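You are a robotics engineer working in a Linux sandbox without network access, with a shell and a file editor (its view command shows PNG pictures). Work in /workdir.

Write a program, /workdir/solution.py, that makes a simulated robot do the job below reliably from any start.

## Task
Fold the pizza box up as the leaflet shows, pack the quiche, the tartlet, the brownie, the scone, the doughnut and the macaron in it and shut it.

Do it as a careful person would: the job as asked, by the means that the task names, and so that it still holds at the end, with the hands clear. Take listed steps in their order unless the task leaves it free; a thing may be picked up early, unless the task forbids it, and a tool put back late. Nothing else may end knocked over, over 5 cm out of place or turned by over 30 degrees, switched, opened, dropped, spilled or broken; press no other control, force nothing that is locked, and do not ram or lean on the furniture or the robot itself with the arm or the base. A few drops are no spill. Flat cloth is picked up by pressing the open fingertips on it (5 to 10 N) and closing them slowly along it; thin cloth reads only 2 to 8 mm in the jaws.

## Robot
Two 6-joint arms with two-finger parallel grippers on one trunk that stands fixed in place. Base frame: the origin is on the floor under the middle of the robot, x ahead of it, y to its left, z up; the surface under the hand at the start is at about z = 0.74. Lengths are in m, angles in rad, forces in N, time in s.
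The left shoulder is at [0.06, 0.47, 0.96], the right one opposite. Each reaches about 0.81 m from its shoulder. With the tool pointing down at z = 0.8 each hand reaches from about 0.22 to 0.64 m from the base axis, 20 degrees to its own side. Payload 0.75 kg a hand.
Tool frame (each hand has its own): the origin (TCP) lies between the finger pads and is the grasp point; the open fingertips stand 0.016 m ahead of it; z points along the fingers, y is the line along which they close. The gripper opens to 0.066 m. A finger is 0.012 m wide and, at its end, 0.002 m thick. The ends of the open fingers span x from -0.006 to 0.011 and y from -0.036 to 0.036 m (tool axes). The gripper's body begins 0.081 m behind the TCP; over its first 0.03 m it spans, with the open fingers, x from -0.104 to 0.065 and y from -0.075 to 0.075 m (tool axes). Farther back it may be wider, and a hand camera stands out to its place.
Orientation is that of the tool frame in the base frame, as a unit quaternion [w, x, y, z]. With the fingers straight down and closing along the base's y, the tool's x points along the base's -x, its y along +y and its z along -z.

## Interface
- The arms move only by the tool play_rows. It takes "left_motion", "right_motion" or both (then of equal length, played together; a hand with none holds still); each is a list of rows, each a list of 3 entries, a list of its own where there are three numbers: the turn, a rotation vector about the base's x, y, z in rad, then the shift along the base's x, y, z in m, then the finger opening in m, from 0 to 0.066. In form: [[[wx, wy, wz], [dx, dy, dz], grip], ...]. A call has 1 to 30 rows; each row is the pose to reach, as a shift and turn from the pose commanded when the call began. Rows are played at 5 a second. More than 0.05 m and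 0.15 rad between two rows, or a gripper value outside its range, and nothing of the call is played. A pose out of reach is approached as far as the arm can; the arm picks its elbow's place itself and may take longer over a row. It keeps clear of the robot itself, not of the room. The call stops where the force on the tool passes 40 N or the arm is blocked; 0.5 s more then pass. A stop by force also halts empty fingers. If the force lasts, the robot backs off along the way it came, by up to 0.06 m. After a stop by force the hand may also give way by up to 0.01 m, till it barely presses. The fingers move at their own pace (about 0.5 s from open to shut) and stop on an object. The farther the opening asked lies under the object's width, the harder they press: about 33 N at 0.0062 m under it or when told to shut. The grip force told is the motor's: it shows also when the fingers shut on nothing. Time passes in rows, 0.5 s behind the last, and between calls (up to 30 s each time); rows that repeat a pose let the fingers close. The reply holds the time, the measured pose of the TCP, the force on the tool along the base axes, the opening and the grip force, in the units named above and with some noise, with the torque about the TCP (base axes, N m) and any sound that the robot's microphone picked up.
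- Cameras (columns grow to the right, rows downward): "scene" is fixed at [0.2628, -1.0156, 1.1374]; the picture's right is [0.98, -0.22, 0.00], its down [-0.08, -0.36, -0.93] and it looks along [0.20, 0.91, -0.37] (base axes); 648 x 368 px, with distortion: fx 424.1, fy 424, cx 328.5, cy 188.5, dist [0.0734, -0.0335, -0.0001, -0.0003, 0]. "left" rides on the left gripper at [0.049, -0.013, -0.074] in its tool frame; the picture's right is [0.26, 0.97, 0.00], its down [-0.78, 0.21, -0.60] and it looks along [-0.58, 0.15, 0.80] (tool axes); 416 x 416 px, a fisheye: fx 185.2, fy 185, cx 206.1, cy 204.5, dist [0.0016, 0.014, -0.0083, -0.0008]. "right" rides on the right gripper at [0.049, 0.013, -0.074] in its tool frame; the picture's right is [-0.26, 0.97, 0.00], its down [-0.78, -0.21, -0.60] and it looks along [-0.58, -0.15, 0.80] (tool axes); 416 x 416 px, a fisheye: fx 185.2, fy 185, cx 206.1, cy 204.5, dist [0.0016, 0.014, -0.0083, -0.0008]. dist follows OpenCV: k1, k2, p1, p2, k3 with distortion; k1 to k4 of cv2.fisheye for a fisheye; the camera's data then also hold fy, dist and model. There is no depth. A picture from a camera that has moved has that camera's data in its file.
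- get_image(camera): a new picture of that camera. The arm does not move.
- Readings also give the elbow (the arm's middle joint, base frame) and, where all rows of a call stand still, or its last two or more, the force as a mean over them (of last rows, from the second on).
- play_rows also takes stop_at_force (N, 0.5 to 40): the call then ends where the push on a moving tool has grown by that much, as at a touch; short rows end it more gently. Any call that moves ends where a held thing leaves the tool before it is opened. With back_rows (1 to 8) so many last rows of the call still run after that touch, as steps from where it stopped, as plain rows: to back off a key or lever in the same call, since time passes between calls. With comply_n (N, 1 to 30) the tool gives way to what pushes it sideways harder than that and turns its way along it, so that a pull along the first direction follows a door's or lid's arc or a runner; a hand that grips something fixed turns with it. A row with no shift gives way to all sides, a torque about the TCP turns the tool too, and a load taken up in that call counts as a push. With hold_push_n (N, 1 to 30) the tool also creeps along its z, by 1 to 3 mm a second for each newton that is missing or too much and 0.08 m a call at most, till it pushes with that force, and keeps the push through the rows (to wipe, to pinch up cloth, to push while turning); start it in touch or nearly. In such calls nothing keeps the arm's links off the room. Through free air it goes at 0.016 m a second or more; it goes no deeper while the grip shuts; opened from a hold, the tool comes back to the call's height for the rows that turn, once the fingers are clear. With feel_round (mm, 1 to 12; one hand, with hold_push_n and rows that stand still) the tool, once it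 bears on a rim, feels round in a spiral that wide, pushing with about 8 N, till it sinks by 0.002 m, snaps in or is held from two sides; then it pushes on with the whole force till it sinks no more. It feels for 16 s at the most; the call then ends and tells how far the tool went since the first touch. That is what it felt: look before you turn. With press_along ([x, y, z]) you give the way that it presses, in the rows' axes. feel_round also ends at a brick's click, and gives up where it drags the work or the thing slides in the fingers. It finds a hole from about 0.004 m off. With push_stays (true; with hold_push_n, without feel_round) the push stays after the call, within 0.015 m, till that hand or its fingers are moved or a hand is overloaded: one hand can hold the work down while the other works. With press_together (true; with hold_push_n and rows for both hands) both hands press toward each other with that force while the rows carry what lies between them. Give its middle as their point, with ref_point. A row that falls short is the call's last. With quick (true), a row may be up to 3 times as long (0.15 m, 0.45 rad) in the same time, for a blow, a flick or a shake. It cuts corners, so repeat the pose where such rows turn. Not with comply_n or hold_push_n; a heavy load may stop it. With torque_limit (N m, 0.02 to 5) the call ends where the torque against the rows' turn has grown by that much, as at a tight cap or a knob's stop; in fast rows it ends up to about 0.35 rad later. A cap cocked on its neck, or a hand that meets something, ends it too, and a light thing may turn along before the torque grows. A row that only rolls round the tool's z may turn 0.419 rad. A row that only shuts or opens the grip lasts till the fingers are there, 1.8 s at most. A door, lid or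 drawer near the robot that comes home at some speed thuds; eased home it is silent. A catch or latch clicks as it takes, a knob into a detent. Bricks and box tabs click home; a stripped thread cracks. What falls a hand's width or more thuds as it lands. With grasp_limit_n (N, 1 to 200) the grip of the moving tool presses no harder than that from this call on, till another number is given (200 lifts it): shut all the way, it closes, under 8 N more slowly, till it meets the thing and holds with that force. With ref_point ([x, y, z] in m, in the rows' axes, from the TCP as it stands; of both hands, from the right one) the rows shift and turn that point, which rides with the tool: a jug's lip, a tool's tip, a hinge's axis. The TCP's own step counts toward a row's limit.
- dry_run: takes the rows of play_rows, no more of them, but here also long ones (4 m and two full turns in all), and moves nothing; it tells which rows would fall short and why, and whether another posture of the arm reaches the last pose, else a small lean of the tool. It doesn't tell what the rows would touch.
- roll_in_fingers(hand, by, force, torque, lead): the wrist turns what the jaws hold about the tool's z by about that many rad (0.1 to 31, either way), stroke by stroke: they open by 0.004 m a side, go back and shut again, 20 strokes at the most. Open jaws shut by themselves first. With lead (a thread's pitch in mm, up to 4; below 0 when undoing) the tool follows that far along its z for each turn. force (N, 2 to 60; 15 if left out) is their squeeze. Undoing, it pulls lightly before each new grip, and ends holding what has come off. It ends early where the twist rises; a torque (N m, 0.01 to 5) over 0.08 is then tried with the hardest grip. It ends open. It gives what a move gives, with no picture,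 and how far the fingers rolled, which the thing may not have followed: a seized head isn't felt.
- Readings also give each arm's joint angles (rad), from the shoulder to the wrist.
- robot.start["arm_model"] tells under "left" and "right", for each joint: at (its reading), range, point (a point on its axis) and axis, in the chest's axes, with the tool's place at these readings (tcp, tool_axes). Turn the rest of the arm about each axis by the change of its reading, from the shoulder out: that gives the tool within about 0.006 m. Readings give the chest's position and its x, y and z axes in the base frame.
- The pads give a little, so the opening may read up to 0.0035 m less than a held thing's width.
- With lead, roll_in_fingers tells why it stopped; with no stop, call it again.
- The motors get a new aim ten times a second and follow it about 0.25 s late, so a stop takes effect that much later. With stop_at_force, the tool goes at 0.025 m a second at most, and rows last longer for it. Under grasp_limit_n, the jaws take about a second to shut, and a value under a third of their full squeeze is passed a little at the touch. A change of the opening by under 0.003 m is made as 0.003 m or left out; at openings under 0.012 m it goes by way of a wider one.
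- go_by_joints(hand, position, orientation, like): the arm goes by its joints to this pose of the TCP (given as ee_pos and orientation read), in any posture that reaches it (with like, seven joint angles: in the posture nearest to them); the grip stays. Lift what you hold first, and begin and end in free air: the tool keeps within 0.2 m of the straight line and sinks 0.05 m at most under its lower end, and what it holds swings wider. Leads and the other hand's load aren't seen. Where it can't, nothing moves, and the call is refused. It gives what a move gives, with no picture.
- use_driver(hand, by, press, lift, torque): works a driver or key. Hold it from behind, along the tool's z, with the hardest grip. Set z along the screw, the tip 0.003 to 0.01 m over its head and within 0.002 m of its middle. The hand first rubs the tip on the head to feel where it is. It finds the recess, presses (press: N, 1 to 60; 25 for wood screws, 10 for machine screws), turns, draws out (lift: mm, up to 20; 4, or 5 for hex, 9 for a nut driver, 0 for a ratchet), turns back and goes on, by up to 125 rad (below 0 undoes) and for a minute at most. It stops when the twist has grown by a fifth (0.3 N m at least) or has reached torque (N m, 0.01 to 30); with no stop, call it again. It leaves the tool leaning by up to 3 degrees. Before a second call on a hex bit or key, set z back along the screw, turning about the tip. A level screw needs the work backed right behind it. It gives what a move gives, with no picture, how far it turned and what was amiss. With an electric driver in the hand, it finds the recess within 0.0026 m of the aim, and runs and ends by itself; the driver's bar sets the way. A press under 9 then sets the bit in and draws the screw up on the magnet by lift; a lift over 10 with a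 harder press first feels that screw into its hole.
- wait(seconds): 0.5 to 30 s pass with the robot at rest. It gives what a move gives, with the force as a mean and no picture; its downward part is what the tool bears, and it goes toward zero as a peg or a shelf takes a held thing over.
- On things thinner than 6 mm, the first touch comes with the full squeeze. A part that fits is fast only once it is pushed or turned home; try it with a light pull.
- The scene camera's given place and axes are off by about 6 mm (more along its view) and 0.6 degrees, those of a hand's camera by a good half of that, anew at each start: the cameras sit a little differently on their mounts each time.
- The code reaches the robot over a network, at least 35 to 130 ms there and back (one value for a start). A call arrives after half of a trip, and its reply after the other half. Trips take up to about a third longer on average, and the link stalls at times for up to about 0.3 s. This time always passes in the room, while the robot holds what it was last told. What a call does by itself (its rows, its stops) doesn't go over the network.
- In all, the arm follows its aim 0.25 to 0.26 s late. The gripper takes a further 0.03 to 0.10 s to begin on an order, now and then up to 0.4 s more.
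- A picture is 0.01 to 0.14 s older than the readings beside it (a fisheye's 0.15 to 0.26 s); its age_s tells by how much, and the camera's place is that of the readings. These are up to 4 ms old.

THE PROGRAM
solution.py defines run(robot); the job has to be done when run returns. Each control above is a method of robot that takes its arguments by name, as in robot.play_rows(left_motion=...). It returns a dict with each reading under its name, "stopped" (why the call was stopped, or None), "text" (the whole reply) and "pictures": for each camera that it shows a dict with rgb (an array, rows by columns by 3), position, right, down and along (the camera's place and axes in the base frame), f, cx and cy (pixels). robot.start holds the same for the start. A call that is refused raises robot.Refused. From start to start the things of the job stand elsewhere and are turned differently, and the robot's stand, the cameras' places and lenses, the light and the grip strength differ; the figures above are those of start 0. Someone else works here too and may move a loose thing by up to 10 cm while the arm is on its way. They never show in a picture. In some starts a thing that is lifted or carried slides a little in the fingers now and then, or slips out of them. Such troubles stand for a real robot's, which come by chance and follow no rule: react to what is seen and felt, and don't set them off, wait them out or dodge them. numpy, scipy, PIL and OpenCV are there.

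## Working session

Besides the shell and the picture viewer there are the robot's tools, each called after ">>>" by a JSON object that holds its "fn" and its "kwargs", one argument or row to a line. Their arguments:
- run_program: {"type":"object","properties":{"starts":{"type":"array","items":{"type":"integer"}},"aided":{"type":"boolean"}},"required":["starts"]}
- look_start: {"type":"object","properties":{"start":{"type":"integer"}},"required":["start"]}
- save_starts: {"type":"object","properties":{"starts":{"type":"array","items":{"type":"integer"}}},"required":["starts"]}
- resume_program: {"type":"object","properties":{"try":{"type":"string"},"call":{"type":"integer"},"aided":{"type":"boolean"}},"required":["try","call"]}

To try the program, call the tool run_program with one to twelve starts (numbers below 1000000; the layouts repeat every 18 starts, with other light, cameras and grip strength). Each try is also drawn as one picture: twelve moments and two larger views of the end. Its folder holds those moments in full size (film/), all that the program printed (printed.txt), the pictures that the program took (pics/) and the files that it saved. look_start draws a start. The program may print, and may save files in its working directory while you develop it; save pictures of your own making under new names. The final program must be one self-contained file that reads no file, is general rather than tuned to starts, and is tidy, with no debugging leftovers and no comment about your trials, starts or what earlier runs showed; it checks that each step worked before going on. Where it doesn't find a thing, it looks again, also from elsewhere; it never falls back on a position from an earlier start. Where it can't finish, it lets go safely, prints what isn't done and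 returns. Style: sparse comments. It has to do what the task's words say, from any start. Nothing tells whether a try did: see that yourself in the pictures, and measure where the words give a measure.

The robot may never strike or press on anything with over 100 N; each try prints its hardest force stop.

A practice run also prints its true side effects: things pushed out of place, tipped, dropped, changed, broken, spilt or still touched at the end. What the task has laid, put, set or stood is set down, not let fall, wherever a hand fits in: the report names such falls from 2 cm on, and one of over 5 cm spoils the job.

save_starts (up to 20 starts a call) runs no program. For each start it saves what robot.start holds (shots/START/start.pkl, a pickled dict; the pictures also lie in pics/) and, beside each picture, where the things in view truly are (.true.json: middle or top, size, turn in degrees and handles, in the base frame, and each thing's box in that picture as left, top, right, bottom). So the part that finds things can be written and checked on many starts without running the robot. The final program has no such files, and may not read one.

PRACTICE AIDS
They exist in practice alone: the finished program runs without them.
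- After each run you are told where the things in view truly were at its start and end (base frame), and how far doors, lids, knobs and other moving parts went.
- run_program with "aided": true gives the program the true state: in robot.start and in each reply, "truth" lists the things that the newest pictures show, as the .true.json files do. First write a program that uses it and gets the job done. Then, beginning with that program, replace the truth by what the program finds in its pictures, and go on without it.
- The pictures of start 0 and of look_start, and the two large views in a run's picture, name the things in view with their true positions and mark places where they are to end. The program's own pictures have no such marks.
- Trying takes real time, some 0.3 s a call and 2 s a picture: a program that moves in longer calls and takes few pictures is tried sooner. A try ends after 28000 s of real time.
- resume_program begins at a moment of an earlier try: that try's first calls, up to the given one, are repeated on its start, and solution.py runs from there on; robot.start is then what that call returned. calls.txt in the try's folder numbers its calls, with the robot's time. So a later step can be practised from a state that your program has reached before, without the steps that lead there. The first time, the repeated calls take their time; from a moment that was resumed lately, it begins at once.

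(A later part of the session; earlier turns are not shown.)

```bash
cd /workdir; cat src/arm.py src/devlog.py src/dev.py
```

```text
STIFFNESS = vec(108, 312, 212, 67, 138, 31)
FRICTION = vec(4.5, 11.7, 6.5, 2.8, 3, 4) * 1e-3
SCATTER = vec(1.3, 1.3, 2.2, 3, 3.5, 3.5) * 1e-3
SLACK = vec(1.2, 1.2, 2, 3, 3, 3) * 1e-3
DECK = (0.182, 0.84)


class Trouble(Exception):
    pass


def sag(hand, q):
    T, on, axes = chain(hand, q)
    return (np.cross(T[:3, 3] - 0.1 * T[:3, 2] - on, EZ) * axes).sum(1) * vec(0, .044, .04, .09, .06, 0)


def held(R, point, local=TIP):
    """The tool pose with these axes that has the tool's point `local` at `point`."""
    return frame(R, point - R @ local)


def raised(T, height):
    return frame(T[:3, :3], T[:3, 3] + height * EZ)


HULL = np.array([(0, .036, .016), (0, -.036, .016), (.065, 0, -.075), (-.104, 0, -.085), (0, .055, -.04), (0, -.055, -.04),
                 (0, .075, -.081), (0, -.075, -.081)])


def strain(hand, poses):
    """How awkward the worst stretch of this path is; over 1 it can't be played."""
    path = poses[:1] + [T for A, B in zip(poses, poses[1:]) for T in line(A, B, 0.05, 0.2)]
    worst, q = 0, None
    for T in path:
        last, q = q, ik(hand, T, q)
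        hull = apply(T, HULL)
        worst = max(worst, (stretch(hand, T) - 0.53) / 0.06, (0.4 - np.minimum(q - Q_LOW, Q_HIGH - q).min()) / 0.3,
                    1 - np.maximum(hull[:, 0] - DECK[0], hull[:, 2] - DECK[1]).min() / 0.015,
                    (0.45 - q[4]) / 0.4, 0 if last is None else (np.abs(q - last).max() - 0.25) / 0.5)
    return worst


class Arm:
    """Turns true tool poses into commands, allowing for sag, friction, play and the force to be put on."""

    def __init__(self, hand, world, reply):
        self.hand, self.world = hand, world
        self.way, self.grip, self.extra = np.zeros(6), OPEN, np.zeros(6)
        self.lag = np.c_[np.zeros(6), FRICTION]
        self.doubt = np.array([np.diag([0.004**2, (0.25 * f)**2]) for f in FRICTION])
        self.take(reply)
        self.resync(fk(hand, self.q + sag(hand, self.q)))

    def take(self, reply):
        self.read = tool_frame(reply, self.hand)
        self.q = joints(reply, self.hand)
        if stretch(self.hand, self.read) < 0.59 and abs(self.q[4]) > 0.3:
            self.q = ik(self.hand, self.read, self.q)
        self.width = reply[self.hand + '_grip_width']
        self.squeeze = reply[self.hand + '_finger_force']
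        self.force = np.array(reply.get(self.hand + '_mean force', reply[self.hand + '_wrist_force']))

    def resync(self, command):
        self.command, self.goal, self.wanted, self.load = command, self.pose, self.q.copy(), np.zeros(6)
        self.doubt[:, 0, 0] += 0.006**2

    @property
    def pose(self):
        return self.world.tool(self.hand, self.q, self.way, self.read)

    def plan(self, poses, loads):
        """For each pose: the command, and what the joints should then read."""
        rows, way = [], self.way
        wanted = self.wanted if self.load.any() or self.extra.any() else self.q
        active = np.full(6, self.extra.any())
        for T, load in zip(poses, loads):
            q = ik(self.hand, T, wanted)
            step = q - self.world.error(self.hand, q, way) - wanted
            moves = (step * way > 0) & (active | (np.abs(step) > SLACK / 2)) | (np.abs(step) > SLACK * np.where(active, 0.5, 1.5))
            way, active = np.where(moves, np.sign(step), way), active | moves
            wanted = np.where(moves, q - self.world.error(self.hand, q, way), wanted)
            push = jacobian(self.hand, q).T @ load / STIFFNESS
            aimed = wanted + sag(self.hand, wanted) + self.lag[:, 0] + self.lag[:, 1] * np.where(active, way, np.clip(2 * push / FRICTION, -0.7, 0.7)) + push + self.extra
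            rows.append((fk(self.hand, aimed), way, wanted, T, load))
        return rows

    def learn(self, before):
        """After a move through free air: how far each joint rests behind its command."""
        behind = ik(self.hand, self.command, self.q) - self.q - sag(self.hand, self.q)
        self.doubt[:, 0, 0] += min(0.005 * np.linalg.norm(self.q - before), 0.004)**2
        for j in np.flatnonzero(np.abs(self.q - before) > 0.004):
            h = vec(1, self.way[j])
            spread = h @ self.doubt[j] @ h + SCATTER[j]**2
            gain = self.doubt[j] @ h / spread
            self.lag[j] += gain * np.clip(behind[j] - h @ self.lag[j], -3 * spread**0.5, 3 * spread**0.5)
            self.doubt[j] -= np.outer(gain, h @ self.doubt[j])


def line(A, B, step=0.03, turn=0.1):
    n = int(max(np.linalg.norm(B[:3, 3] - A[:3, 3]) / step, np.linalg.norm(logr(B[:3, :3] @ A[:3, :3].T)) / turn)) + 1
    return [blend(A, B, k / n) for k in range(1, n + 1)]


def wrench(T, force, at=TIP):
    return np.r_[force, np.cross(T[:3, :3] @ at, force)]


class Body:
    def __init__(self, robot):
        self.robot, self.world = robot, World()
        self.arm = {h: Arm(h, self.world, robot.start) for h in HANDS}
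        self.sounds = []

    def take(self, reply):
        for arm in self.arm.values():
            arm.take(reply)
        self.sounds += [str(v) for k, v in reply.items() if 'sound' in k or 'hear' in k]

    def play(self, hand, poses, grips=None, loads=None, free=False, firm=0.0, carrying=False, **options):
        """Move a hand through true poses, with an opening and a push for each or for all."""
        arm, n = self.arm[hand], len(poses)
        grips = np.broadcast_to(arm.grip if grips is None else grips, n).clip(0, OPEN)
        arm.extra = np.clip(arm.extra + firm * (arm.wanted - arm.q), -0.08, 0.08) if firm else np.zeros(6)
        todo = list(zip(arm.plan(poses, np.broadcast_to(0.0 if loads is None else loads, (n, 6))), grips))
        while todo:
            rows, A, before = [], arm.command, arm.q
            for row, grip in todo:
                rows += [((C, *row[1:]), grip) for C in line(rows[-1][0][0] if rows else A, row[0], 0.048, 0.145)]
            part, todo = rows[:30], rows[30:]
            motion = [[logr(C[:3, :3] @ A[:3, :3].T).tolist(), (C[:3, 3] - A[:3, 3]).tolist(), float(g)] for (C, *_), g in part]
            reply = self.robot.play_rows(**{hand + '_motion': motion}, **options)
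            self.take(reply)
            (arm.command, arm.way, arm.wanted, arm.goal, arm.load), arm.grip = part[-1]
            short = [v for k, v in reply.items() if 'out of reach' in k]
            gave = re.search(r'row (\d+).*left the tool', reply['stopped'] or '')
            if gave and not carrying:
                arm.command, todo = arm.read, rows[min(int(gave[1]), len(part)) - 1:]
            elif reply['stopped'] or short:
                print('stopped:', reply['stopped'], *short)
                arm.resync(arm.read)
                return False
        if free:
            arm.learn(before)
        return True

    def move(self, hand, T, grip=None, step=0.03, exact=None, **options):
        """A straight move through free air; with `exact`, the fingertips end within about that of their place."""
        arm = self.arm[hand]
        poses = line(arm.goal, T, step)
        if exact and len(poses) > 1:
            poses.insert(-1, blend(poses[-2], T, 0.75))
        if not self.play(hand, poses, grip, free=True, **options):
            return False
        for _ in range(2 if exact else 0):
            if self.miss(hand) > exact:
                self.play(hand, [T], free=True)
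        return True

    def miss(self, hand):
        arm = self.arm[hand]
        tips = [TIP + s * arm.width / 2 * EY for s in (-1, 1)]
        return np.linalg.norm(apply(arm.pose, tips) - apply(arm.goal, tips), axis=1).max()

    def travel(self, hand, T, grip=None, height=0.11, **options):
        """Up to a height over the table, across by the joints, and down to T."""
        arm = self.arm[hand]
        A, B = [raised(X, max(0, TABLE + height - X[2, 3])) for X in (arm.goal, T)]
        qa, qb = ik(hand, A, arm.q), ik(hand, B)
        if np.abs(qb - qa).max() < 0.5 and np.linalg.norm(B[:3, 3] - A[:3, 3]) < 0.04:
            return self.move(hand, T, grip, **options)
        sink = min(A[2, 3], B[2, 3]) - min(fk(hand, qa + (qb - qa) * t)[2, 3] for t in np.linspace(0, 1, 9))
        A, B = raised(A, sink), raised(B, sink)
        if A[2, 3] > arm.goal[2, 3] + 0.005:
            self.move(hand, A)
        self.jump(hand, B)
        return self.move(hand, T, grip, **options)

    def jump(self, hand, T):
        """Go by the joints, which also makes the commanded pose known again."""
        arm = self.arm[hand]
        q = ik(hand, T) - self.world.error(hand, ik(hand, T), 0)
        q = q + sag(hand, q)
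        C, before = fk(hand, q), arm.q
        x, y, z, w = Rot.from_matrix(C[:3, :3]).as_quat()
        self.take(self.robot.go_by_joints(hand=hand, position=C[:3, 3].tolist(), orientation=[w, x, y, z],
                                          like=np.insert(q, 2, 0).tolist()))
        arm.way = np.where(np.abs(arm.q - before) > 0.01, np.sign(arm.q - before), arm.way)
        arm.command, arm.goal, arm.wanted, arm.load = C, arm.pose, arm.q, np.zeros(6)
        arm.learn(before)

    def picture(self, camera):
        cam = self.robot.get_image(camera=camera)['pictures'][camera]
        if camera == 'scene':
            return View(cam, camera)
        arm = self.arm[camera]
        return View(cam, camera, arm.q, arm.way, arm.read)


import pickle as _pk, base64 as _b64, copy as _cp


class Logged:
    def __init__(self, robot):
        self.r, self.log, self.states, self.first = robot, [], {}, 0
        self.start, self.Refused = robot.start, robot.Refused
        self.log.append(('start', {}, robot.start, None))
        self.note, self.B = None, None

    def __getattr__(self, name):
        def call(**kw):
            if self.B is not None:
                self.states[self.count] = freeze(self.B)
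            r = getattr(self.r, name)(**kw)
            self.log.append((name, kw, r, self.note))
            self.note = None
            return r
        return call

    @property
    def count(self):
        return self.first + len(self.log) - 1

    def save(self):
        if self.B is not None:
            self.states[self.count] = freeze(self.B)
        _pk.dump(self.log, open('log.pkl', 'wb'))
        _pk.dump((self.first, self.states), open('states.pkl', 'wb'))


def freeze(B):
    d = {k: v for k, v in vars(B).items() if k not in ('robot', 'world', 'arm')}
    return _pk.dumps(dict(body=d, world={k: v for k, v in vars(B.world).items() if k != 'debug'},
                          arm={h: {k: v for k, v in vars(a).items() if k != 'world'} for h, a in B.arm.items()}))


def thaw(cls, robot, text):
    first, raw = _pk.loads(_b64.b64decode(text))
    s = _pk.loads(raw)
    B = cls.__new__(cls)
    vars(B).update(s['body'])
    B.robot, B.world, B.arm = robot, World(), {}
    vars(B.world).update(s['world'])
    for h in HANDS:
        a = B.arm[h] = Arm.__new__(Arm)
        vars(a).update(s['arm'][h])
        a.world = B.world
        vars(a).setdefault('extra', np.zeros(6))
    robot.first = first
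    return B


TRUE = {'side+': 'left side', 'side-': 'right side', 'front ear+': 'left front ear', 'front ear-': 'right front ear',
        'back ear+': 'left back ear', 'back ear-': 'right back ear', 'wing+': 'left lid wing', 'wing-': 'right lid wing',
        'front': 'front wall', 'top': 'wall top', 'inner': 'inner wall', 'back': 'back wall', 'lid': 'lid', 'flap': 'lid flap'}
SHORT = {k: k.replace('front ear', 'fe').replace('back ear', 'be').replace('side', 's').replace('wing', 'w') for k in TRUE}
SEEN = {}


def truth(reply):
    return {t['name']: t for t in reply.get('truth', [])}


def tell(B, label, hand=None, least=1.5):
    t = truth(B.robot.log[-1][2])
    s = f'{B.robot.count} {label}:'
    for k, n in TRUE.items():
        a = t.get('pizza box ' + n)
        if a and abs(a['now'] - SEEN.get(k, 0)) > least:
            s += f" {SHORT[k]}={a['now']:.0f}"
            SEEN[k] = a['now']
    if 'pizza box' in t:
        b = t['pizza box']
        p = vec(*np.multiply(b['centre'], 1e3), wrap(np.radians(b['yaw'] - 180)) * 57.3, b['tilt'])
        if np.abs(p - SEEN.get('box', 0)).max() > 2.5:
            s += " box(%.0f,%.0f,%.0f,%.0f,t%.0f)" % tuple(p)
            SEEN['box'] = p
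    for h in ([hand] if isinstance(hand, str) else hand or []):
        a = B.arm[h]
        p = (apply(a.pose, TIP) - apply(a.goal, TIP)) @ B.world.box[:3, :3] * 1e3
        s += f" {h[0]}({p[0]:.0f},{p[1]:.0f},{p[2]:.0f}) w{a.width*1e3:.0f} g{a.squeeze:.0f} F({a.force[0]:.0f},{a.force[1]:.0f},{a.force[2]:.0f})"
    extra = [k for k in B.robot.log[-1][2] if not k.startswith(('left', 'right', 'chest', 'clock', 'truth', 'text', 'stop', 'pictures', 'taken', 'heard'))]
    s += ''.join(f' <{k}: {B.robot.log[-1][2][k]}>' for k in extra)
    if B.sounds:
        s += ' ' + str(B.sounds)
        B.sounds.clear()
    print(s)


def begin(robot, cls=Body):
    if RESUME:
        B = thaw(cls, robot, RESUME)
    else:
        B = cls(robot)
        if 'truth' in robot.start:
            b = truth(robot.start)['pizza box']
            B.world.forget(B.world.at['box'], [b['centre'][0], b['centre'][1], wrap(np.radians(b['yaw'] - 180))], [.002, .002, .01])
    robot.B = B
    return B


def cheat(B):
    """Start the tracker from the truth."""
    t = truth(B.robot.log[-1][2])
    W = B.world
    for k, n in TRUE.items():
        a = t.get('pizza box ' + n)
        if a and abs(np.radians(a['now']) - W.angles[k]) > .03:
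            W.set_angle(k, np.radians(a['now']), .03)
    b = t.get('pizza box')
    W.loosen()
    if b and np.linalg.norm(W.get('box')[:2] - b['centre'][:2]) > .006:
        W.forget(W.at['box'], [b['centre'][0], b['centre'][1], wrap(np.radians(b['yaw'] - 180))], [.003, .003, .015])


def look(B, hand, fingers=True):
    v = B.picture(hand)
    cheat(B)
    if fingers and hand != 'scene':
        B.world.see_fingers(v, B.arm[hand].width)
    return B.world.see(v)


def run(robot):
    np.set_printoptions(precision=4, suppress=True, linewidth=170)
    robot = Logged(robot)
    try:
        job(robot)
    finally:
        robot.save()
```

```bash
cd /workdir; cat src/track.py
```

```text
MOUNT = {h: frame(Rot.from_matrix([[-s * .2556, -.7758, -.5768], [.9667, -s * .205, -s * .1528],
                                   [0, -.5967, .8024]]).as_matrix(), (.0488, s * .0128, -.0732))
         for h, s in SIGN.items()}
OPEN, TIP = 0.066, vec(0.0034, 0, 0.016)
PLAY = vec(5, 2, 4, 5, 5, 7) * 1e-3
LOCAL = vec(4, 3, 5, 8, 8, 8) * 1e-3


def sample(image, uv, order=1):
    uv = uv.astype(np.float32)
    flat = uv.reshape(len(uv), -1, 2)
    return cv2.remap(image, flat[..., 0], flat[..., 1], order).reshape(uv.shape[:-1] + image.shape[2:])


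def peak(values, steps):
    j = values[:, 1:-1].argmax(1) + 1
    i = np.arange(len(j))
    a, b, c = values[i, j - 1], values[i, j], values[i, j + 1]
    shift = np.clip(0.5 * (a - c) / np.minimum(a - 2 * b + c, -1e-6), -1, 1)
    return steps[j] + shift * (steps[1] - steps[0]), np.where((b >= a) & (b >= c), b, 0)


class View:
    """A picture, with the arm's readings that go with it."""

    def __init__(self, cam, hand, q=None, way=None, read=None):
        self.cam, self.hand, self.q, self.way, self.read = cam, hand, q, way, read
        rgb = cam['rgb'].astype(np.float32)
        self.rgb = rgb
        bright = rgb.mean(2)
        grey = (bright > 0.5 * np.percentile(bright, 90)) & (rgb.max(2) < 250)
        grey &= np.abs(np.log((rgb[..., 0] + 1) / (rgb[..., 2] + 1))) < 0.27
        grey &= np.abs(np.log((2 * rgb[..., 1] + 1) / (rgb[..., 0] + rgb[..., 2] + 1))) < 0.08
        white = np.median(rgb[grey] / bright[grey, None], 0) if grey.sum() > 300 else np.ones(3)
        self.rgb = rgb = cv2.GaussianBlur(rgb / white.astype(np.float32), (0, 0), 0.7)
        self.brown = rgb[..., 0] - rgb[..., 2]
        self.bright = rgb.mean(2)
        self.chroma = self.brown / (rgb[..., 0] + rgb[..., 2] + 12)
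        dark = ((self.bright < 105) & (self.chroma < 0.075)).astype(np.uint8)
        self.robot = cv2.dilate(cv2.morphologyEx(dark, cv2.MORPH_OPEN, np.ones((5, 5))), np.ones((7, 7)))
        y, x = np.indices(dark.shape)
        self.robot[[0, -1]] = self.robot[:, [0, -1]] = 1
        if hand in HANDS:
            self.robot[np.hypot(x - cam['cx'], y - cam['cy']) > 195] = 1

    def clear(self, uv):
        h, w = self.robot.shape
        inside = (uv > 0).all(-1) & (uv[..., 0] < w - 1) & (uv[..., 1] < h - 1)
        return inside & (sample(self.robot, uv, 0) == 0)

    def project(self, C, points):
        return pixels(self.cam, (points - C[:3, 3]) @ C[:3, :3])

    def normals(self, C, points, along, out):
        """Pixels, the edges' outward normals in the picture, and pixels per metre of a shift."""
        uv = self.project(C, points)
        J = np.stack([(self.project(C, points + e * 1e-4) - uv) / 1e-4 for e in np.eye(3)], 2)
        t = np.einsum('nij,nj->ni', J, along)
        n = np.c_[-t[:, 1], t[:, 0]] / (np.linalg.norm(t, axis=1)[:, None] + 1e-9)
        grad = np.einsum('ni,nij->nj', n, J)
        flip = np.where((grad * out).sum(1) < 0, -1, 1)[:, None]
        return uv, n * flip, grad * flip, t

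    def profile(self, image, uv, n, t, steps):
        spread = t[:, None, None] * vec(-0.0016, 0, 0.0016)[:, None]
        return sample(image, uv[:, None, None] + steps[:, None, None] * n[:, None, None] + spread).mean(2)


class World:
    """Kalman filter over the box's pose, its creases, and the errors of both arms and their cameras."""

    def __init__(self):
        sizes = [('box', vec(.1, .1, .5)), ('angles', np.full(len(HINGES), 1e-3)), ('scene', vec(.008, .008, .008, .005, .005, .008))]
        for h in HANDS:
            sizes += [(h + 'offset', vec(.03, .012, .02, .05, .05, .05)), (h + 'local', LOCAL), (h + 'play', PLAY / 2),
                      (h + 'mount', vec(.004, .004, .004, .003, .003, .003))]
        ends = np.cumsum([len(s) for _, s in sizes])
        self.at = {name: np.arange(e - len(s), e) for (name, s), e in zip(sizes, ends)}
        self.x = np.zeros(ends[-1])
        self.P = np.diag(np.concatenate([s for _, s in sizes])**2)
        self.anchor = {h: np.zeros(6) for h in HANDS}
        for h in HANDS:
            self.x[self.at[h + 'play']] = PLAY

    def get(self, name):
        return self.x[self.at[name]]

    @property
    def box(self):
        x, y, yaw = self.get('box')
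        return frame(rz(yaw), (x, y, TABLE + CARD / 2))

    @property
    def angles(self):
        return dict(zip(HINGES, self.get('angles')))

    def frames(self, **changed):
        return panel_frames(self.box, {**self.angles, **changed})

    def forget(self, index, value, spread):
        self.x[index] = value
        self.P[index, :] = self.P[:, index] = 0
        self.P[index, index] = np.square(spread)

    def set_angle(self, name, value, spread=0.15):
        self.forget(self.at['angles'][HINGES.index(name)], value, spread)

    def loosen(self, shift=0.003, turn=0.015):
        i = self.at['box']
        self.P[i, i] += vec(shift, shift, turn)**2

    def memory(self, hand, q):
        return np.exp(-np.linalg.norm((q - self.anchor[hand]) * [1, 1, 1, .5, .5, .3]) / 0.7)

    def error(self, hand, q, way):
        """True joint angles less those read."""
        return self.get(hand + 'offset') + self.get(hand + 'local') * self.memory(hand, q) - self.get(hand + 'play') * way

    def tool(self, hand, q, way, read):
        return fk(hand, q + self.error(hand, q, way)) @ inv(fk(hand, q)) @ read

    def arrive(self, hand, q):
        a, i = self.memory(hand, q), self.at[hand + 'local']
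        self.x[i] *= a
        self.P[i, :] *= a
        self.P[:, i] *= a
        self.P[i, i] += (1 - a * a) * LOCAL**2 + 0.0007**2
        self.anchor[hand] = q

    def mount(self, hand):
        m = self.get(hand + 'mount')
        return MOUNT[hand] @ frame(rotv(m[:3]), m[3:])

    def camera(self, view):
        if view.hand == 'scene':
            m = self.get('scene')
            return camera_frame(view.cam) @ frame(rotv(m[:3]), m[3:])
        return self.tool(view.hand, view.q, view.way, view.read) @ self.mount(view.hand)

    def arm_rows(self, H, hand, q, way, points, grad):
        """How a measurement grad . point changes with the joint errors, for points that ride on the hand."""
        _, on, axes = chain(hand, q + self.error(hand, q, way))
        lever = np.stack([(np.cross(a, points - p) * grad).sum(1) for p, a in zip(on, axes)], 1)
        H[:, self.at[hand + 'offset']] = H[:, self.at[hand + 'local']] = lever
        H[:, self.at[hand + 'play']] = -lever * way

    def camera_rows(self, view, C, points, grad):
        H = np.zeros((len(points), len(self.x)))
        if view.hand != 'scene':
            self.arm_rows(H, view.hand, view.q, view.way, points, -grad)
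        i = self.at['scene' if view.hand == 'scene' else view.hand + 'mount']
        H[:, i] = -np.c_[np.cross(points - C[:3, 3], grad) @ C[:3, :3], grad @ C[:3, :3]]
        return H

    def update(self, measure, rounds):
        """Iterated robust update; measure(k) gives residuals, their rows and their spread."""
        x0, info = self.x.copy(), np.linalg.inv(self.P)
        for k in range(rounds):
            r, H, sigma, scale = measure(k)
            step = np.zeros(len(x0))
            for _ in range(4):
                w = 1 / sigma**2 / (1 + ((r - H @ step) / scale)**2)
                A = info + H.T @ (H * w[:, None])
                step = np.linalg.solve(A, H.T @ (w * r) - info @ (self.x - x0))
            self.x = self.x + step
        self.P = np.linalg.inv(A)

    def marks(self, view, frames):
        """The edges and creases that this picture should show."""
        C = self.camera(view)
        eye = C[:3, 3]
        T = np.array([frames[n] for n in NAMES])[MARK_PANEL]
        up, out = T[:, :3, 2], np.einsum('nij,nj->ni', T[:, :3, :3], MARK_OUT)
        points = np.einsum('nij,nj->ni', T[:, :3, :3], MARK_AT) + T[:, :3, 3]
        face = np.sign(((eye - points) * up).sum(1))
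        points = points + up * face[:, None] * CARD / 2
        uv, n, grad, t = view.normals(C, points, np.cross(up, out), out)
        far = np.linalg.norm(points - eye, axis=1)
        sight = (points - eye) / far[:, None]
        ok = view.clear(uv) & (sight @ C[:3, 2] > 0.3) & (first_hit(frames, eye, sight, MARK_PANEL) > far - 0.004)
        ok &= ((grad * out).sum(1) > 150) & (np.abs((sight * up).sum(1)) > 0.12)
        free = np.isinf(first_hit(frames, eye, rays(view.cam, uv + 2.5 * n) @ C[:3, :3].T))
        rim = -(grad * up).sum(1) * face * CARD > 1.0
        bend = np.array([0] + [np.arccos(min(1, frames[h][:3, 2] @ frames[PANELS[h][0]][:3, 2])) for h in HINGES])[MARK_HINGE]
        crease = (MARK_KIND == FOLD) & (bend < 0.1) & (MARK_PANEL == MARK_HINGE) & (face > 0)
        crease &= ~np.isin(MARK_HINGE, [NAMES.index('top'), NAMES.index('inner'), NAMES.index('front')])
        ok &= (MARK_KIND == HOLE) | crease | free & ((MARK_KIND == CUT) | (bend > 0.5)) | (MARK_KIND == CUT) & rim
        return C, [a[ok] for a in (MARK_PANEL, points, uv, n, grad, t, crease)]

    def edges(self, view, frames, reach):
        C, (panel, points, uv, n, grad, t, crease) = self.marks(view, frames)
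        if len(uv) < 3:
            return np.zeros(0), np.zeros((0, len(self.x))), np.zeros(0, bool), panel, crease
        H = self.camera_rows(view, C, points, grad)
        H[:, self.at['box']] = np.c_[grad[:, :2], np.cross(points - self.box[:3, 3], grad)[:, 2]]
        for k, name in enumerate(HINGES):
            _, at, way, _ = PANELS[name]
            axis = frames[name][:3, :3] @ np.cross(vec(*way, 0), EZ)
            H[:, self.at['angles'][k]] = MOVED_BY[panel, k] * (np.cross(axis, points - apply(frames[name], vec(*at, 0))) * grad).sum(1)
        radius = np.clip(2 + 2.5 * np.sqrt(((H @ self.P) * H).sum(1)), 2.5, reach)
        steps = np.arange(-np.ceil(radius.max()) - 4.5, np.ceil(radius.max()) + 4.6, 0.5)
        brown = view.profile(view.brown, uv, n, t, steps)
        bright = view.profile(view.bright, uv, n, t, steps)
        drop = (brown[:, 7:-9] - brown[:, 9:-7]) / (0.5 * brown[:, 4:-12].clip(0) + 25)
        dip = (0.5 * (bright[:, :-16] + bright[:, 16:]) + np.minimum(bright[:, :-16], bright[:, 16:])) / 1.5
        dip = (dip * 0.75 - bright[:, 8:-8]) / (bright[:, 8:-8] + 20) * 4
        steps = steps[8:-8]
        strength = np.where(crease[:, None], dip, drop) * (1 - 0.4 * (steps / radius[:, None])**2)
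        r, best = peak(np.where(np.abs(steps) <= radius[:, None] + 0.5, strength, 0), steps)
        found = (best > 0.09) & view.clear(uv + r[:, None] * n) & ~(crease & (radius > 6))
        self.debug = (uv, n, r, found)
        return r, H, found, panel, crease

    def see(self, view, reach=20):
        """Refine everything from a picture; gives the share of the expected edges that were found in place."""
        if view.hand != 'scene':
            self.arrive(view.hand, view.q)
        reaches = [reach]
        while reaches[-1] > 3:
            reaches.append(max(3, reaches[-1] * 0.6))
        reaches.append(3)

        def measure(k):
            r, H, found, _, crease = self.edges(view, self.frames(), reaches[k])
            return r[found], H[found], np.where(crease[found], 1.8, 1.2), max(0.6, reaches[k] / 5)

        self.update(measure, len(reaches))
        return self.agreement(view)

    def agreement(self, view, names=NAMES, **changed):
        r, _, found, panel, crease = self.edges(view, self.frames(**changed), 3)
        mine = np.isin(panel, [NAMES.index(n) for n in names]) & ~crease
        return (found & mine & (np.abs(r) < 1.5)).sum(), mine.sum()

    def see_fingers(self, view, width):
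        """Find where the camera sits on its hand from the outline of the fingertips."""
        points, along, out = [], [], []
        for s in (-1, 1):
            a, b = vec(.0083, s * width / 2, .016), vec(-.0015, s * width / 2, .016)
            points += [a + (b - a) * t for t in (.2, .35, .5, .65, .8)]
            along, out = along + [EX] * 5, out + [EZ] * 5
            for t in np.linspace(.002, .026, 7):
                d, e = vec(.2046, s * .4148, -1), vec(-.35, s * .0945, -1)
                points += [a + d * t + vec(0, s * .0021, 0), b + e * t]
                along, out = along + [d, e], out + [EX, -EX]
        points, along, out = np.array(points), np.array(along), np.array(out)
        i = self.at[view.hand + 'mount']
        level = np.log(view.bright + 20)
        C = self.mount(view.hand)
        uv, n, grad, t = view.normals(C, points, along, out)
        grid = np.arange(-2.8, 2.81, 0.2)
        shifts = np.stack(np.meshgrid(grid, grid, grid[::2]), -1).reshape(-1, 3) * np.sqrt(np.diag(self.P)[i[3:]])
        at = uv + (-shifts @ (grad @ C[:3, :3]).T)[..., None] * n
        score = np.clip(sample(level, at + 1.5 * n) - sample(level, at - 1.5 * n), -0.1, 0.35).mean(1)
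        if score.max() < 0.2:
            return False
        start = shifts[score.argmax()]

        def measure(k):
            C = self.mount(view.hand)
            uv, n, grad, t = view.normals(C, points, along, out)
            H = np.zeros((len(points), len(self.x)))
            H[:, i] = -np.c_[np.cross(points - C[:3, 3], grad) @ C[:3, :3], grad @ C[:3, :3]]
            guess = H[:, i[3:]] @ start * (k == 0)
            steps = np.arange(-3.5, 3.6, 0.5)
            v = view.profile(view.bright, uv + guess[:, None] * n, n, t * 0.5, steps)
            r, best = peak(v[:, 2:] - v[:, :-2], steps[1:-1])
            return (r + guess)[best > 10], H[best > 10], 1.0, 3.0 if k == 0 else 0.7

        self.update(measure, 4)
        return True
```

```bash
cd /workdir; cat src/f1.py src/f2.py src/f3.py
```

```text
import itertools


def crease(W, name, s=0.0):
    parent, at, way, _ = PANELS[name]
    x = vec(*way, 0)
    return W.frames()[parent] @ frame(np.array([x, np.cross(EZ, x), EZ]).T, vec(*at, 0) + s * np.abs(np.cross(x, EZ)))


def finger(F, c, pitch, x, z, roll, w):
    """The tool with the low corner of its inner fingertip at (x, z) of a crease's frame."""
    R = ry(-roll) @ rx(pitch) @ aim(-EZ, c * EY)
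    corner = TIP - np.clip(c * pitch * 10, -1, 1) * 0.0049 * EX
    return F @ held(R, vec(x, 0, z), corner - c * w / 2 * EY)


LENGTH = {'side': .0496, 'wing': .0418, 'flap': .0416, 'top': .0543, 'front': .057}
SPOTS = {'side': (0, -.03, .03, -.06, .06), 'wing': (-.01, -.04, .02), 'flap': (0, -.03, .03), 'top': (0, -.015, .015), 'front': (0,)}


def choose(W, name, hands=HANDS):
    best = None
    for h, c, pitch, s in itertools.product(hands, (-1, 1), (0, .15, -.15, .3, -.3, .45, -.45), SPOTS[name.strip('+-')]):
        F = crease(W, name, s)
        cost = strain(h, [finger(F, c, pitch, 0, .05, -.05, OPEN), finger(F, c, pitch, 0, 0, .5, .05), finger(F, c, pitch, -.05, 0, .9, .04)])
        cost += abs(pitch) + abs(s) * 3 + .05 * abs(ik(h, finger(F, c, pitch, 0, 0, 0, OPEN))[5])
        if best is None or cost < best[0]:
            best = cost, h, c, pitch, s
    print('choose', name, best)
    return best[1:]


def total(W, name):
    return W.angles[name] + (W.angles['inner'] if name == 'top' else 0)


def lift(B, name, h, c, pitch, s, press=18, squeeze=7):
    W, arm, L = B.world, B.arm[h], LENGTH[name.strip('+-')]
    a, low, top = .0025, -.05, .9
    F = crease(W, name, s)
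    w = a + L * np.cos(total(W, name)); w0 = min(OPEN, w + .007)
    def at(x, z, roll, w): return finger(F, c, pitch, x, z, roll, w)
    def down(T, w, f=press): return wrench(T, -f * EZ, TIP - c * w / 2 * EY)
    out = .02 * (name == 'front')
    B.travel(h, at(out - a, .03, low, w0), w0, .09); look(B, h)
    F = crease(W, name, s)
    if out: B.move(h, at(out - a, .009, low, w0))
    B.move(h, at(-a, .007, low, w0), exact=.0015); tell(B, 'over', h)
    T = at(-a, .001, low, w0)
    B.play(h, [T] * 4, loads=[down(T, w0, f) for f in np.linspace(2, press, 4)]); tell(B, 'press', h)
    ws = np.r_[w0, np.linspace(w0, w, 4), w]
    B.play(h, [at(-a, .001, low, x) for x in ws], 0.0, down(T, w), grasp_limit_n=squeeze); tell(B, 'close', h)
    w = arm.width
    P = [at(-a, .001, r, w - .003 * r) for r in np.linspace(low, top, 12)[1:]]
    B.play(h, P, 0.0, [down(T, w) for T in P]); tell(B, 'roll', h)
    w = arm.width
    B.play(h, [at(-a - .002, z, top, w) for z in (.002, .007)] + [at(-a - .004, .009, top, .062)] * 2, [0, 0, .062, .062])
    B.play(h, line(arm.goal, at(-a - .02, .03, top, OPEN)) + line(at(-a - .02, .03, top, OPEN), at(-a - .004, .07, 0, OPEN)), OPEN, free=True)
    n = look(B, h); tell(B, f'off {n[0]}/{n[1]}')


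def push(B, name, h, c, pitch, s, press=15, want=np.radians(180), hard=0, hold=0):
    W, arm, L = B.world, B.arm[h], LENGTH[name.strip('+-')]
    F = crease(W, name, s)
    t0 = total(W, name)
    a = min(.060 - L * np.cos(t0), .028 if name == 'top' else L + .004)
    top = min(.87, np.arcsin(min(1, .026 / a)))
    end = min(want, top + np.arccos(max(-1, (.003 - a * np.cos(top)) / L)))
    def at(x, z, roll, w): return finger(F, c, pitch, x, z, roll, w)
    def down(T, w, f=press): return wrench(T, -f * EZ, TIP - c * w / 2 * EY)
    B.travel(h, at(-a, .06, 0, OPEN), OPEN, .07)
    B.move(h, at(-a, .007, 0, OPEN), exact=.0015)
    T = at(-a, .001, 0, OPEN)
    B.play(h, [T] * 4, loads=[down(T, OPEN, f) for f in np.linspace(2, press, 4)]); tell(B, f'press a={a:.3f} end={np.degrees(end):.0f}', h)
    def fold(th, z=.001):
        phi = np.clip(.65 * (th - t0 - .25), 0, top)
        w = a * np.cos(phi) + L * np.cos(th - phi) + .0015 if th - phi < np.pi / 2 else (.0015 + a * np.sin(th)) / np.sin(th - phi)
        w = min(OPEN, w + .004 * (name == 'top') * min(1, th / 2))
        return at(-a, z, phi, w), w
    last = t0
    for th in np.linspace(t0, end, 4)[1:]:
        P = [fold(t) for t in np.linspace(last, th, 7)]; last = th
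        B.play(h, [p for p, w in P], [w for p, w in P], [down(p, w) for p, w in P], grasp_limit_n=8 if th < 1.4 else 20); tell(B, f'slide {np.degrees(th):.0f}', h)
    if hold:
        B.take(B.robot.wait(seconds=hold)); tell(B, f'held {hold}', h)
    if hard:
        for f in np.linspace(hard / 2, hard, 2):
            T, w = fold(np.radians(140 + .8 * f))
            normal = F[:3, :3] @ vec(-.4, 0, -.92)
            B.play(h, [T] * 3, w - .003, down(T, w, 6) + wrench(T, f * normal, TIP + c * w / 2 * EY), grasp_limit_n=200); tell(B, f'hard {f:.0f}', h)
        T, w = fold(np.radians(135))
        B.play(h, [T] * 2, w, down(T, w, 8))
        end = np.radians(135)
    P = [fold(t, z) for t, z in zip(np.linspace(end, t0 - .1, 14), [.001] * 12 + [.003, .008])]
    B.play(h, [p for p, w in P] + line(P[-1][0], at(-a, .07, 0, OPEN)), [P[0][1]] + [w for p, w in P[:-1]] + [OPEN] * len(line(P[-1][0], at(-a, .07, 0, OPEN))),
           [down(p, w, np.interp(k, [0, 2, 10, 13], [press, 9, 9, 0])) for k, (p, w) in enumerate(P)] + [np.zeros(6)] * len(line(P[-1][0], at(-a, .07, 0, OPEN))))
    n = look(B, h); tell(B, f'off {n[0]}/{n[1]}')


def fold_up(B, name, hands=HANDS, pushes=2):
    W = B.world
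    how = choose(W, name, hands)
    for k in range(4):
        if total(W, name) > .55: break
        lift(B, name, *how)
    else:
        raise Trouble(name)
    for k in range(pushes):
        if k == pushes - 1 and name[0] == 's': push(B, name, *how, want=np.radians(138), hard=20)
        else: push(B, name, *how)


def parking(h):
    return frame(aim(-EZ, -EX), (.28, -SIGN[h] * .33, .98))


def survey(B, h, v):
    B.travel(h, B.world.box @ held(aim(-EZ + .3 * unit((B.world.box[:3, 3] - SHOULDER[h]) * [1, 1, 0]), SIGN[h] * -EY - .5 * EX), vec(-.03, v, .14)), OPEN)
    print('survey', h, look(B, h))


def leaning(hand, point, tilt, spin=0.0):
    out = unit((point - SHOULDER[hand]) * [1, 1, 0])
    return aim(out * np.sin(tilt) - EZ * np.cos(tilt), -rz(spin) @ out)


def pin(B, h, local, force=12, least=.3):
    W, arm = B.world, B.arm[h]
    def at(z, tilt):
        p = apply(W.box, vec(*local, z))
        return held(leaning(h, p, tilt), p, TIP + .0049 * EX * (tilt > .1))
    tilt = min(np.arange(-.2, .8, .05), key=lambda t: strain(h, [at(.08, t), at(0, t)]) + abs(t - least))
    B.travel(h, at(.06, tilt), 0.0); look(B, h, False)
    B.move(h, at(.007, tilt), exact=.002)
    T = at(.001, tilt)
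    B.play(h, [T] * 4, loads=[wrench(T, -f * EZ) for f in np.linspace(2, force, 4)]); tell(B, f'pin tilt {tilt:.2f}', h)


def unpin(B, h):
    arm = B.arm[h]
    B.play(h, [raised(arm.goal, .002)] + line(arm.goal, raised(arm.goal, .08)), free=True)



def ear_poses(W, name, c, pitch, roll):
    sx, sy = (1 if name[-1] == '+' else -1), (1 if name[0] == 'f' else -1)
    rest = W.angles['side' + name[-1]]
    R = ry(sx * roll) @ rx(pitch) @ aim(-EZ, c * EY)
    inward = -sx * np.sign(R[0, 1])
    def at(th, up=0, back=False):
        t = 1.58 if back else np.interp(th, [1.3, 2.0], [rest, 1.55])
        u, d = .046 * np.sin(th) - .008 * np.clip(1.8 - th, 0, 1), .046 * np.cos(th) + .009 - np.interp(th, [1.6, 2.8], [0, .004])
        w = np.clip(u + (.002 if back else np.interp(th, [1.4, 2.0], [.02, .002])), 0.002, OPEN)
        p = vec(sx * (.0965 + .042 * np.cos(t) - u), sy * (.098 + d), .042 * np.sin(t) + u * np.cos(t) + up)
        return W.box @ held(R, p, TIP - .016 * EZ + inward * w / 2 * EY), w
    return at


def ear(B, name, h, end=3.0):
    W, arm = B.world, B.arm[h]
    best = None
    for c, pitch, roll in itertools.product((-1, 1), np.arange(-.6, .61, .15), (0, .15, -.15, .3, -.3)):
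        at = ear_poses(W, name, c, pitch, roll)
        cost = strain(h, [at(-.3, .04)[0], at(-.3)[0], at(1.5)[0], at(3)[0]]) + .8 * abs(pitch) + 1.5 * abs(roll)
        cost += .05 * abs(ik(h, at(0)[0])[5])
        if best is None or cost < best[0]: best = cost, c, pitch, roll
    print('ear', name, h, np.round(best, 2))
    at = ear_poses(W, name, *best[1:])
    B.travel(h, *at(-.3, .045)); look(B, h)
    at = ear_poses(W, name, *best[1:])
    B.move(h, *at(-.3), exact=.003)
    marks = [-.3, .5, 1, 1.5, 2, 2.5, end]
    for a, b in zip(marks, marks[1:]):
        P, ws = zip(*[at(t) for t in np.linspace(a, b, 5)[1:]])
        B.play(h, P, ws, grasp_limit_n=15); tell(B, f'ear {np.degrees(b):.0f}', h)
    P, ws = zip(*[at(t, 0, True) for t in np.linspace(end, 1.2, 14)[1:]] + [at(1.2, 0, True), at(1.2, .02, True), at(1.2, .05)])
    B.play(h, P, (arm.grip,) + ws[:-1], free=True)
    n = look(B, h); tell(B, f'off {n[0]}/{n[1]}')


def place(B, h, x, y, yaw, side='side-', s=0.0):
    W, arm = B.world, B.arm[h]
    sx = 1 if side[-1] == '+' else -1
    target = frame(rz(yaw), (x, y, TABLE + CARD / 2))
    t = W.angles[side]
    def at(box, c, pitch, up=0):
        return box @ held(rx(pitch) @ aim(-EZ, c * EY), vec(sx * (.0965 + .04 * np.cos(t)), s, .028 + up))
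    c, pitch = min(itertools.product((-1, 1), np.arange(-.6, .61, .15)), key=lambda k: abs(k[1]) + strain(h, [at(W.box, *k, .05), at(W.box, *k), at(target, *k)]))
    B.travel(h, at(W.box, c, pitch, .05), .035); look(B, h)
    B.move(h, at(W.box, c, pitch), exact=.002)
    B.play(h, [arm.goal] * 3, 0.0, grasp_limit_n=20); tell(B, 'gripped', h)
    B.move(h, at(target, c, pitch), step=.008); tell(B, 'moved', h)
    B.play(h, [arm.goal] * 3 + line(arm.goal, at(target, c, pitch, .06)), .035)
    n = look(B, h); tell(B, f'off {n[0]}/{n[1]}')


def roll_state(front, psi, r, low):
    """Fingertips and their forces, ahead of and above the front crease."""
    def along(a): return vec(np.cos(a), np.sin(a))
    def out(a): return vec(np.sin(a), -np.cos(a))
    def moment(f, p): return p[0] * f[1] - p[1] * f[0]
    outer = low * along(front) + .0015 * out(front)
    top = np.interp(psi, [1.3, 1.7, 3.14], [.3, .6, 1.5])
    inner = .05 * along(front) + .007 * along(front + top) + r * along(front + psi) + .0015 * out(front + psi)
    fu = -out(front + psi) * SPRING * np.interp(psi, [1.3, 1.7, 3.14], [0, .37, .72]) / r
    fl = -out(front) * max(0, SPRING * (.26 + .4 * (front - .26)) - moment(fu, inner)) / low
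    return outer, inner, fl, fu


SPRING = .3


def roll_over(B, h):
    W, arm = B.world, B.arm[h]
    def jaws(outer, tilt, fl=(0, 0)): return vec(*outer), outer + OPEN * vec(-np.cos(tilt), np.sin(tilt)), vec(*fl), vec(0, 0)
    def at(state, c, pitch, s):
        outer, inner, fl, fu = state
        d, F = inner - outer, crease(W, 'front', s)
        w = np.linalg.norm(d)
        T = finger(F, c, pitch, *inner, -np.arctan2(d[1], -d[0]), w)
        load = sum(wrench(T, F[:3, :3] @ vec(f[0], 0, f[1]), TIP + side * c * w / 2 * EY) for f, side in ((fl, 1), (fu, -1)))
        return T, w, load
    def up(front, low):
        o, _, fl, _ = roll_state(front, 1.3, .04, low)
        return jaws(o, .75, fl)
    FRONT = 1.43
    rise = [jaws((.068, .085), .55), jaws((.062, .010), .6), jaws((.04, .012), .75)] + [up(f, l) for f, l in zip(np.linspace(.6, FRONT, 5), np.linspace(.032, .036, 5))]
    over = [roll_state(np.interp(p, [2.2, 3], [FRONT, 1.55]), p, np.interp(p, [1.2, 2.1], [.041, .034]), np.interp(p, [1.5, 2.1, 2.6], [.034, .024, .017]))
            for p in np.r_[1.15:2:.12, 2.15:3.15:.16, 3.14]]
    best = min((strain(h, [at(k, c, p, s)[0] for k in rise[::2] + over[::5]]) + abs(p) + 5 * abs(s), c, p, s)
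               for c in (-1, 1) for p in np.arange(-.6, .61, .1) for s in (-.055,))
    print('roll', np.round(best, 2))
    how = best[1:]
    B.travel(h, *at(rise[0], *how)[:2]); look(B, h); B.picture('right')
    B.move(h, *at(rise[1], *how)[:2], exact=.002); tell(B, 'behind', h)
    states = rise[1:] + rise[-1:] + over
    for k, (a, b) in enumerate(zip(states, states[1:])):
        P, ws, loads = zip(*[at([x + t * (y - x) for x, y in zip(a, b)], *how) for t in np.linspace(0, 1, 4)[1:]])
        B.play(h, P, ws, loads, firm=.7, grasp_limit_n=200); tell(B, f'step {k} w{ws[-1] * 1e3:.0f}', h)
        if B.miss(h) > .018: return
    B.play(h, [arm.goal] * 3, 0.0, grasp_limit_n=14); tell(B, 'squeeze', h)


def balls(hand, T, width):
    tool = [(.05, SIGN[hand] * .013, -.08, .02), (-.045, 0, -.125, .025), (-.08, 0, -.12, .033), (0, 0, -.13, .036), (0, 0, -.17, .04), (0, 0, -.21, .04)]
    for s in (-1, 1):
        tool += [(.003, s * (width / 2 + .003), .006, .008), (0, s * (width / 2 + .008), -.018, .016), (0, s * (width / 2 + .011), -.048, .024),
                 (0, s * .02, -.09, .027), (0, s * .055, -.09, .027)]
    tool = np.array(tool)
    on = chain(hand, ik(hand, T))[1]
    return np.vstack([np.c_[apply(T, tool[:, :3]), tool[:, 3]], np.c_[np.linspace(on[3], on[2], 6)[1:], np.full(5, .04)]])


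def gap(a, b):
    return (np.linalg.norm(a[:, None, :3] - b[:, :3], axis=2) - a[:, None, 3] - b[:, 3]).min()


def full(B, label, h):
    t = truth(B.robot.log[-1][2])
    tell(B, label, h, .4)


def press_home(B, h='right'):
    W, arm, L = B.world, B.arm[h], B.arm['left']
    other = balls('left', L.pose, L.width)
    def at(v, z, tilt, way, spin):
        out = rz(way) @ EY
        R = aim(out * np.sin(tilt) - EZ * np.cos(tilt), -rz(spin) @ out)
        return W.box @ held(R, vec(.075, v, z), TIP - .0049 * EX * np.clip(R[2, 0] * 5, -1, 1))
    how = min(itertools.product(np.arange(.2, .71, .1), np.arange(-.8, .81, .2), np.arange(-1.6, 1.61, .4)),
              key=lambda k: strain(h, [at(.03, .08, *k), at(.097, .05, *k)]) + k[0] + max(0, .04 - gap(other, balls(h, at(.097, .05, *k), 0))) * 100)
    print('press', np.round(how, 2), gap(other, balls(h, at(.097, .05, *how), 0)))
    B.play(h, [raised(arm.goal, .002)] + line(arm.goal, raised(arm.goal, .07)), free=True)
    B.travel(h, at(.04, .085, *how), 0.0, .08); n = look(B, h); full(B, 'over', h)
    B.move(h, at(.095, .064, *how), exact=.002); full(B, 'near', h)
    T = at(.095, .053, *how)
    for f in (5, 12, 20, 28):
        B.play(h, [T] * 3, 0.0, wrench(T, -f * EZ)); full(B, f'down {f}', h)
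    B.picture('scene')
    B.play(h, [raised(arm.goal, .004)] + line(arm.goal, at(.03, .1, *how)), free=True)
    B.play('left', [L.goal] * 4, OPEN); full(B, 'open', 'left')
```

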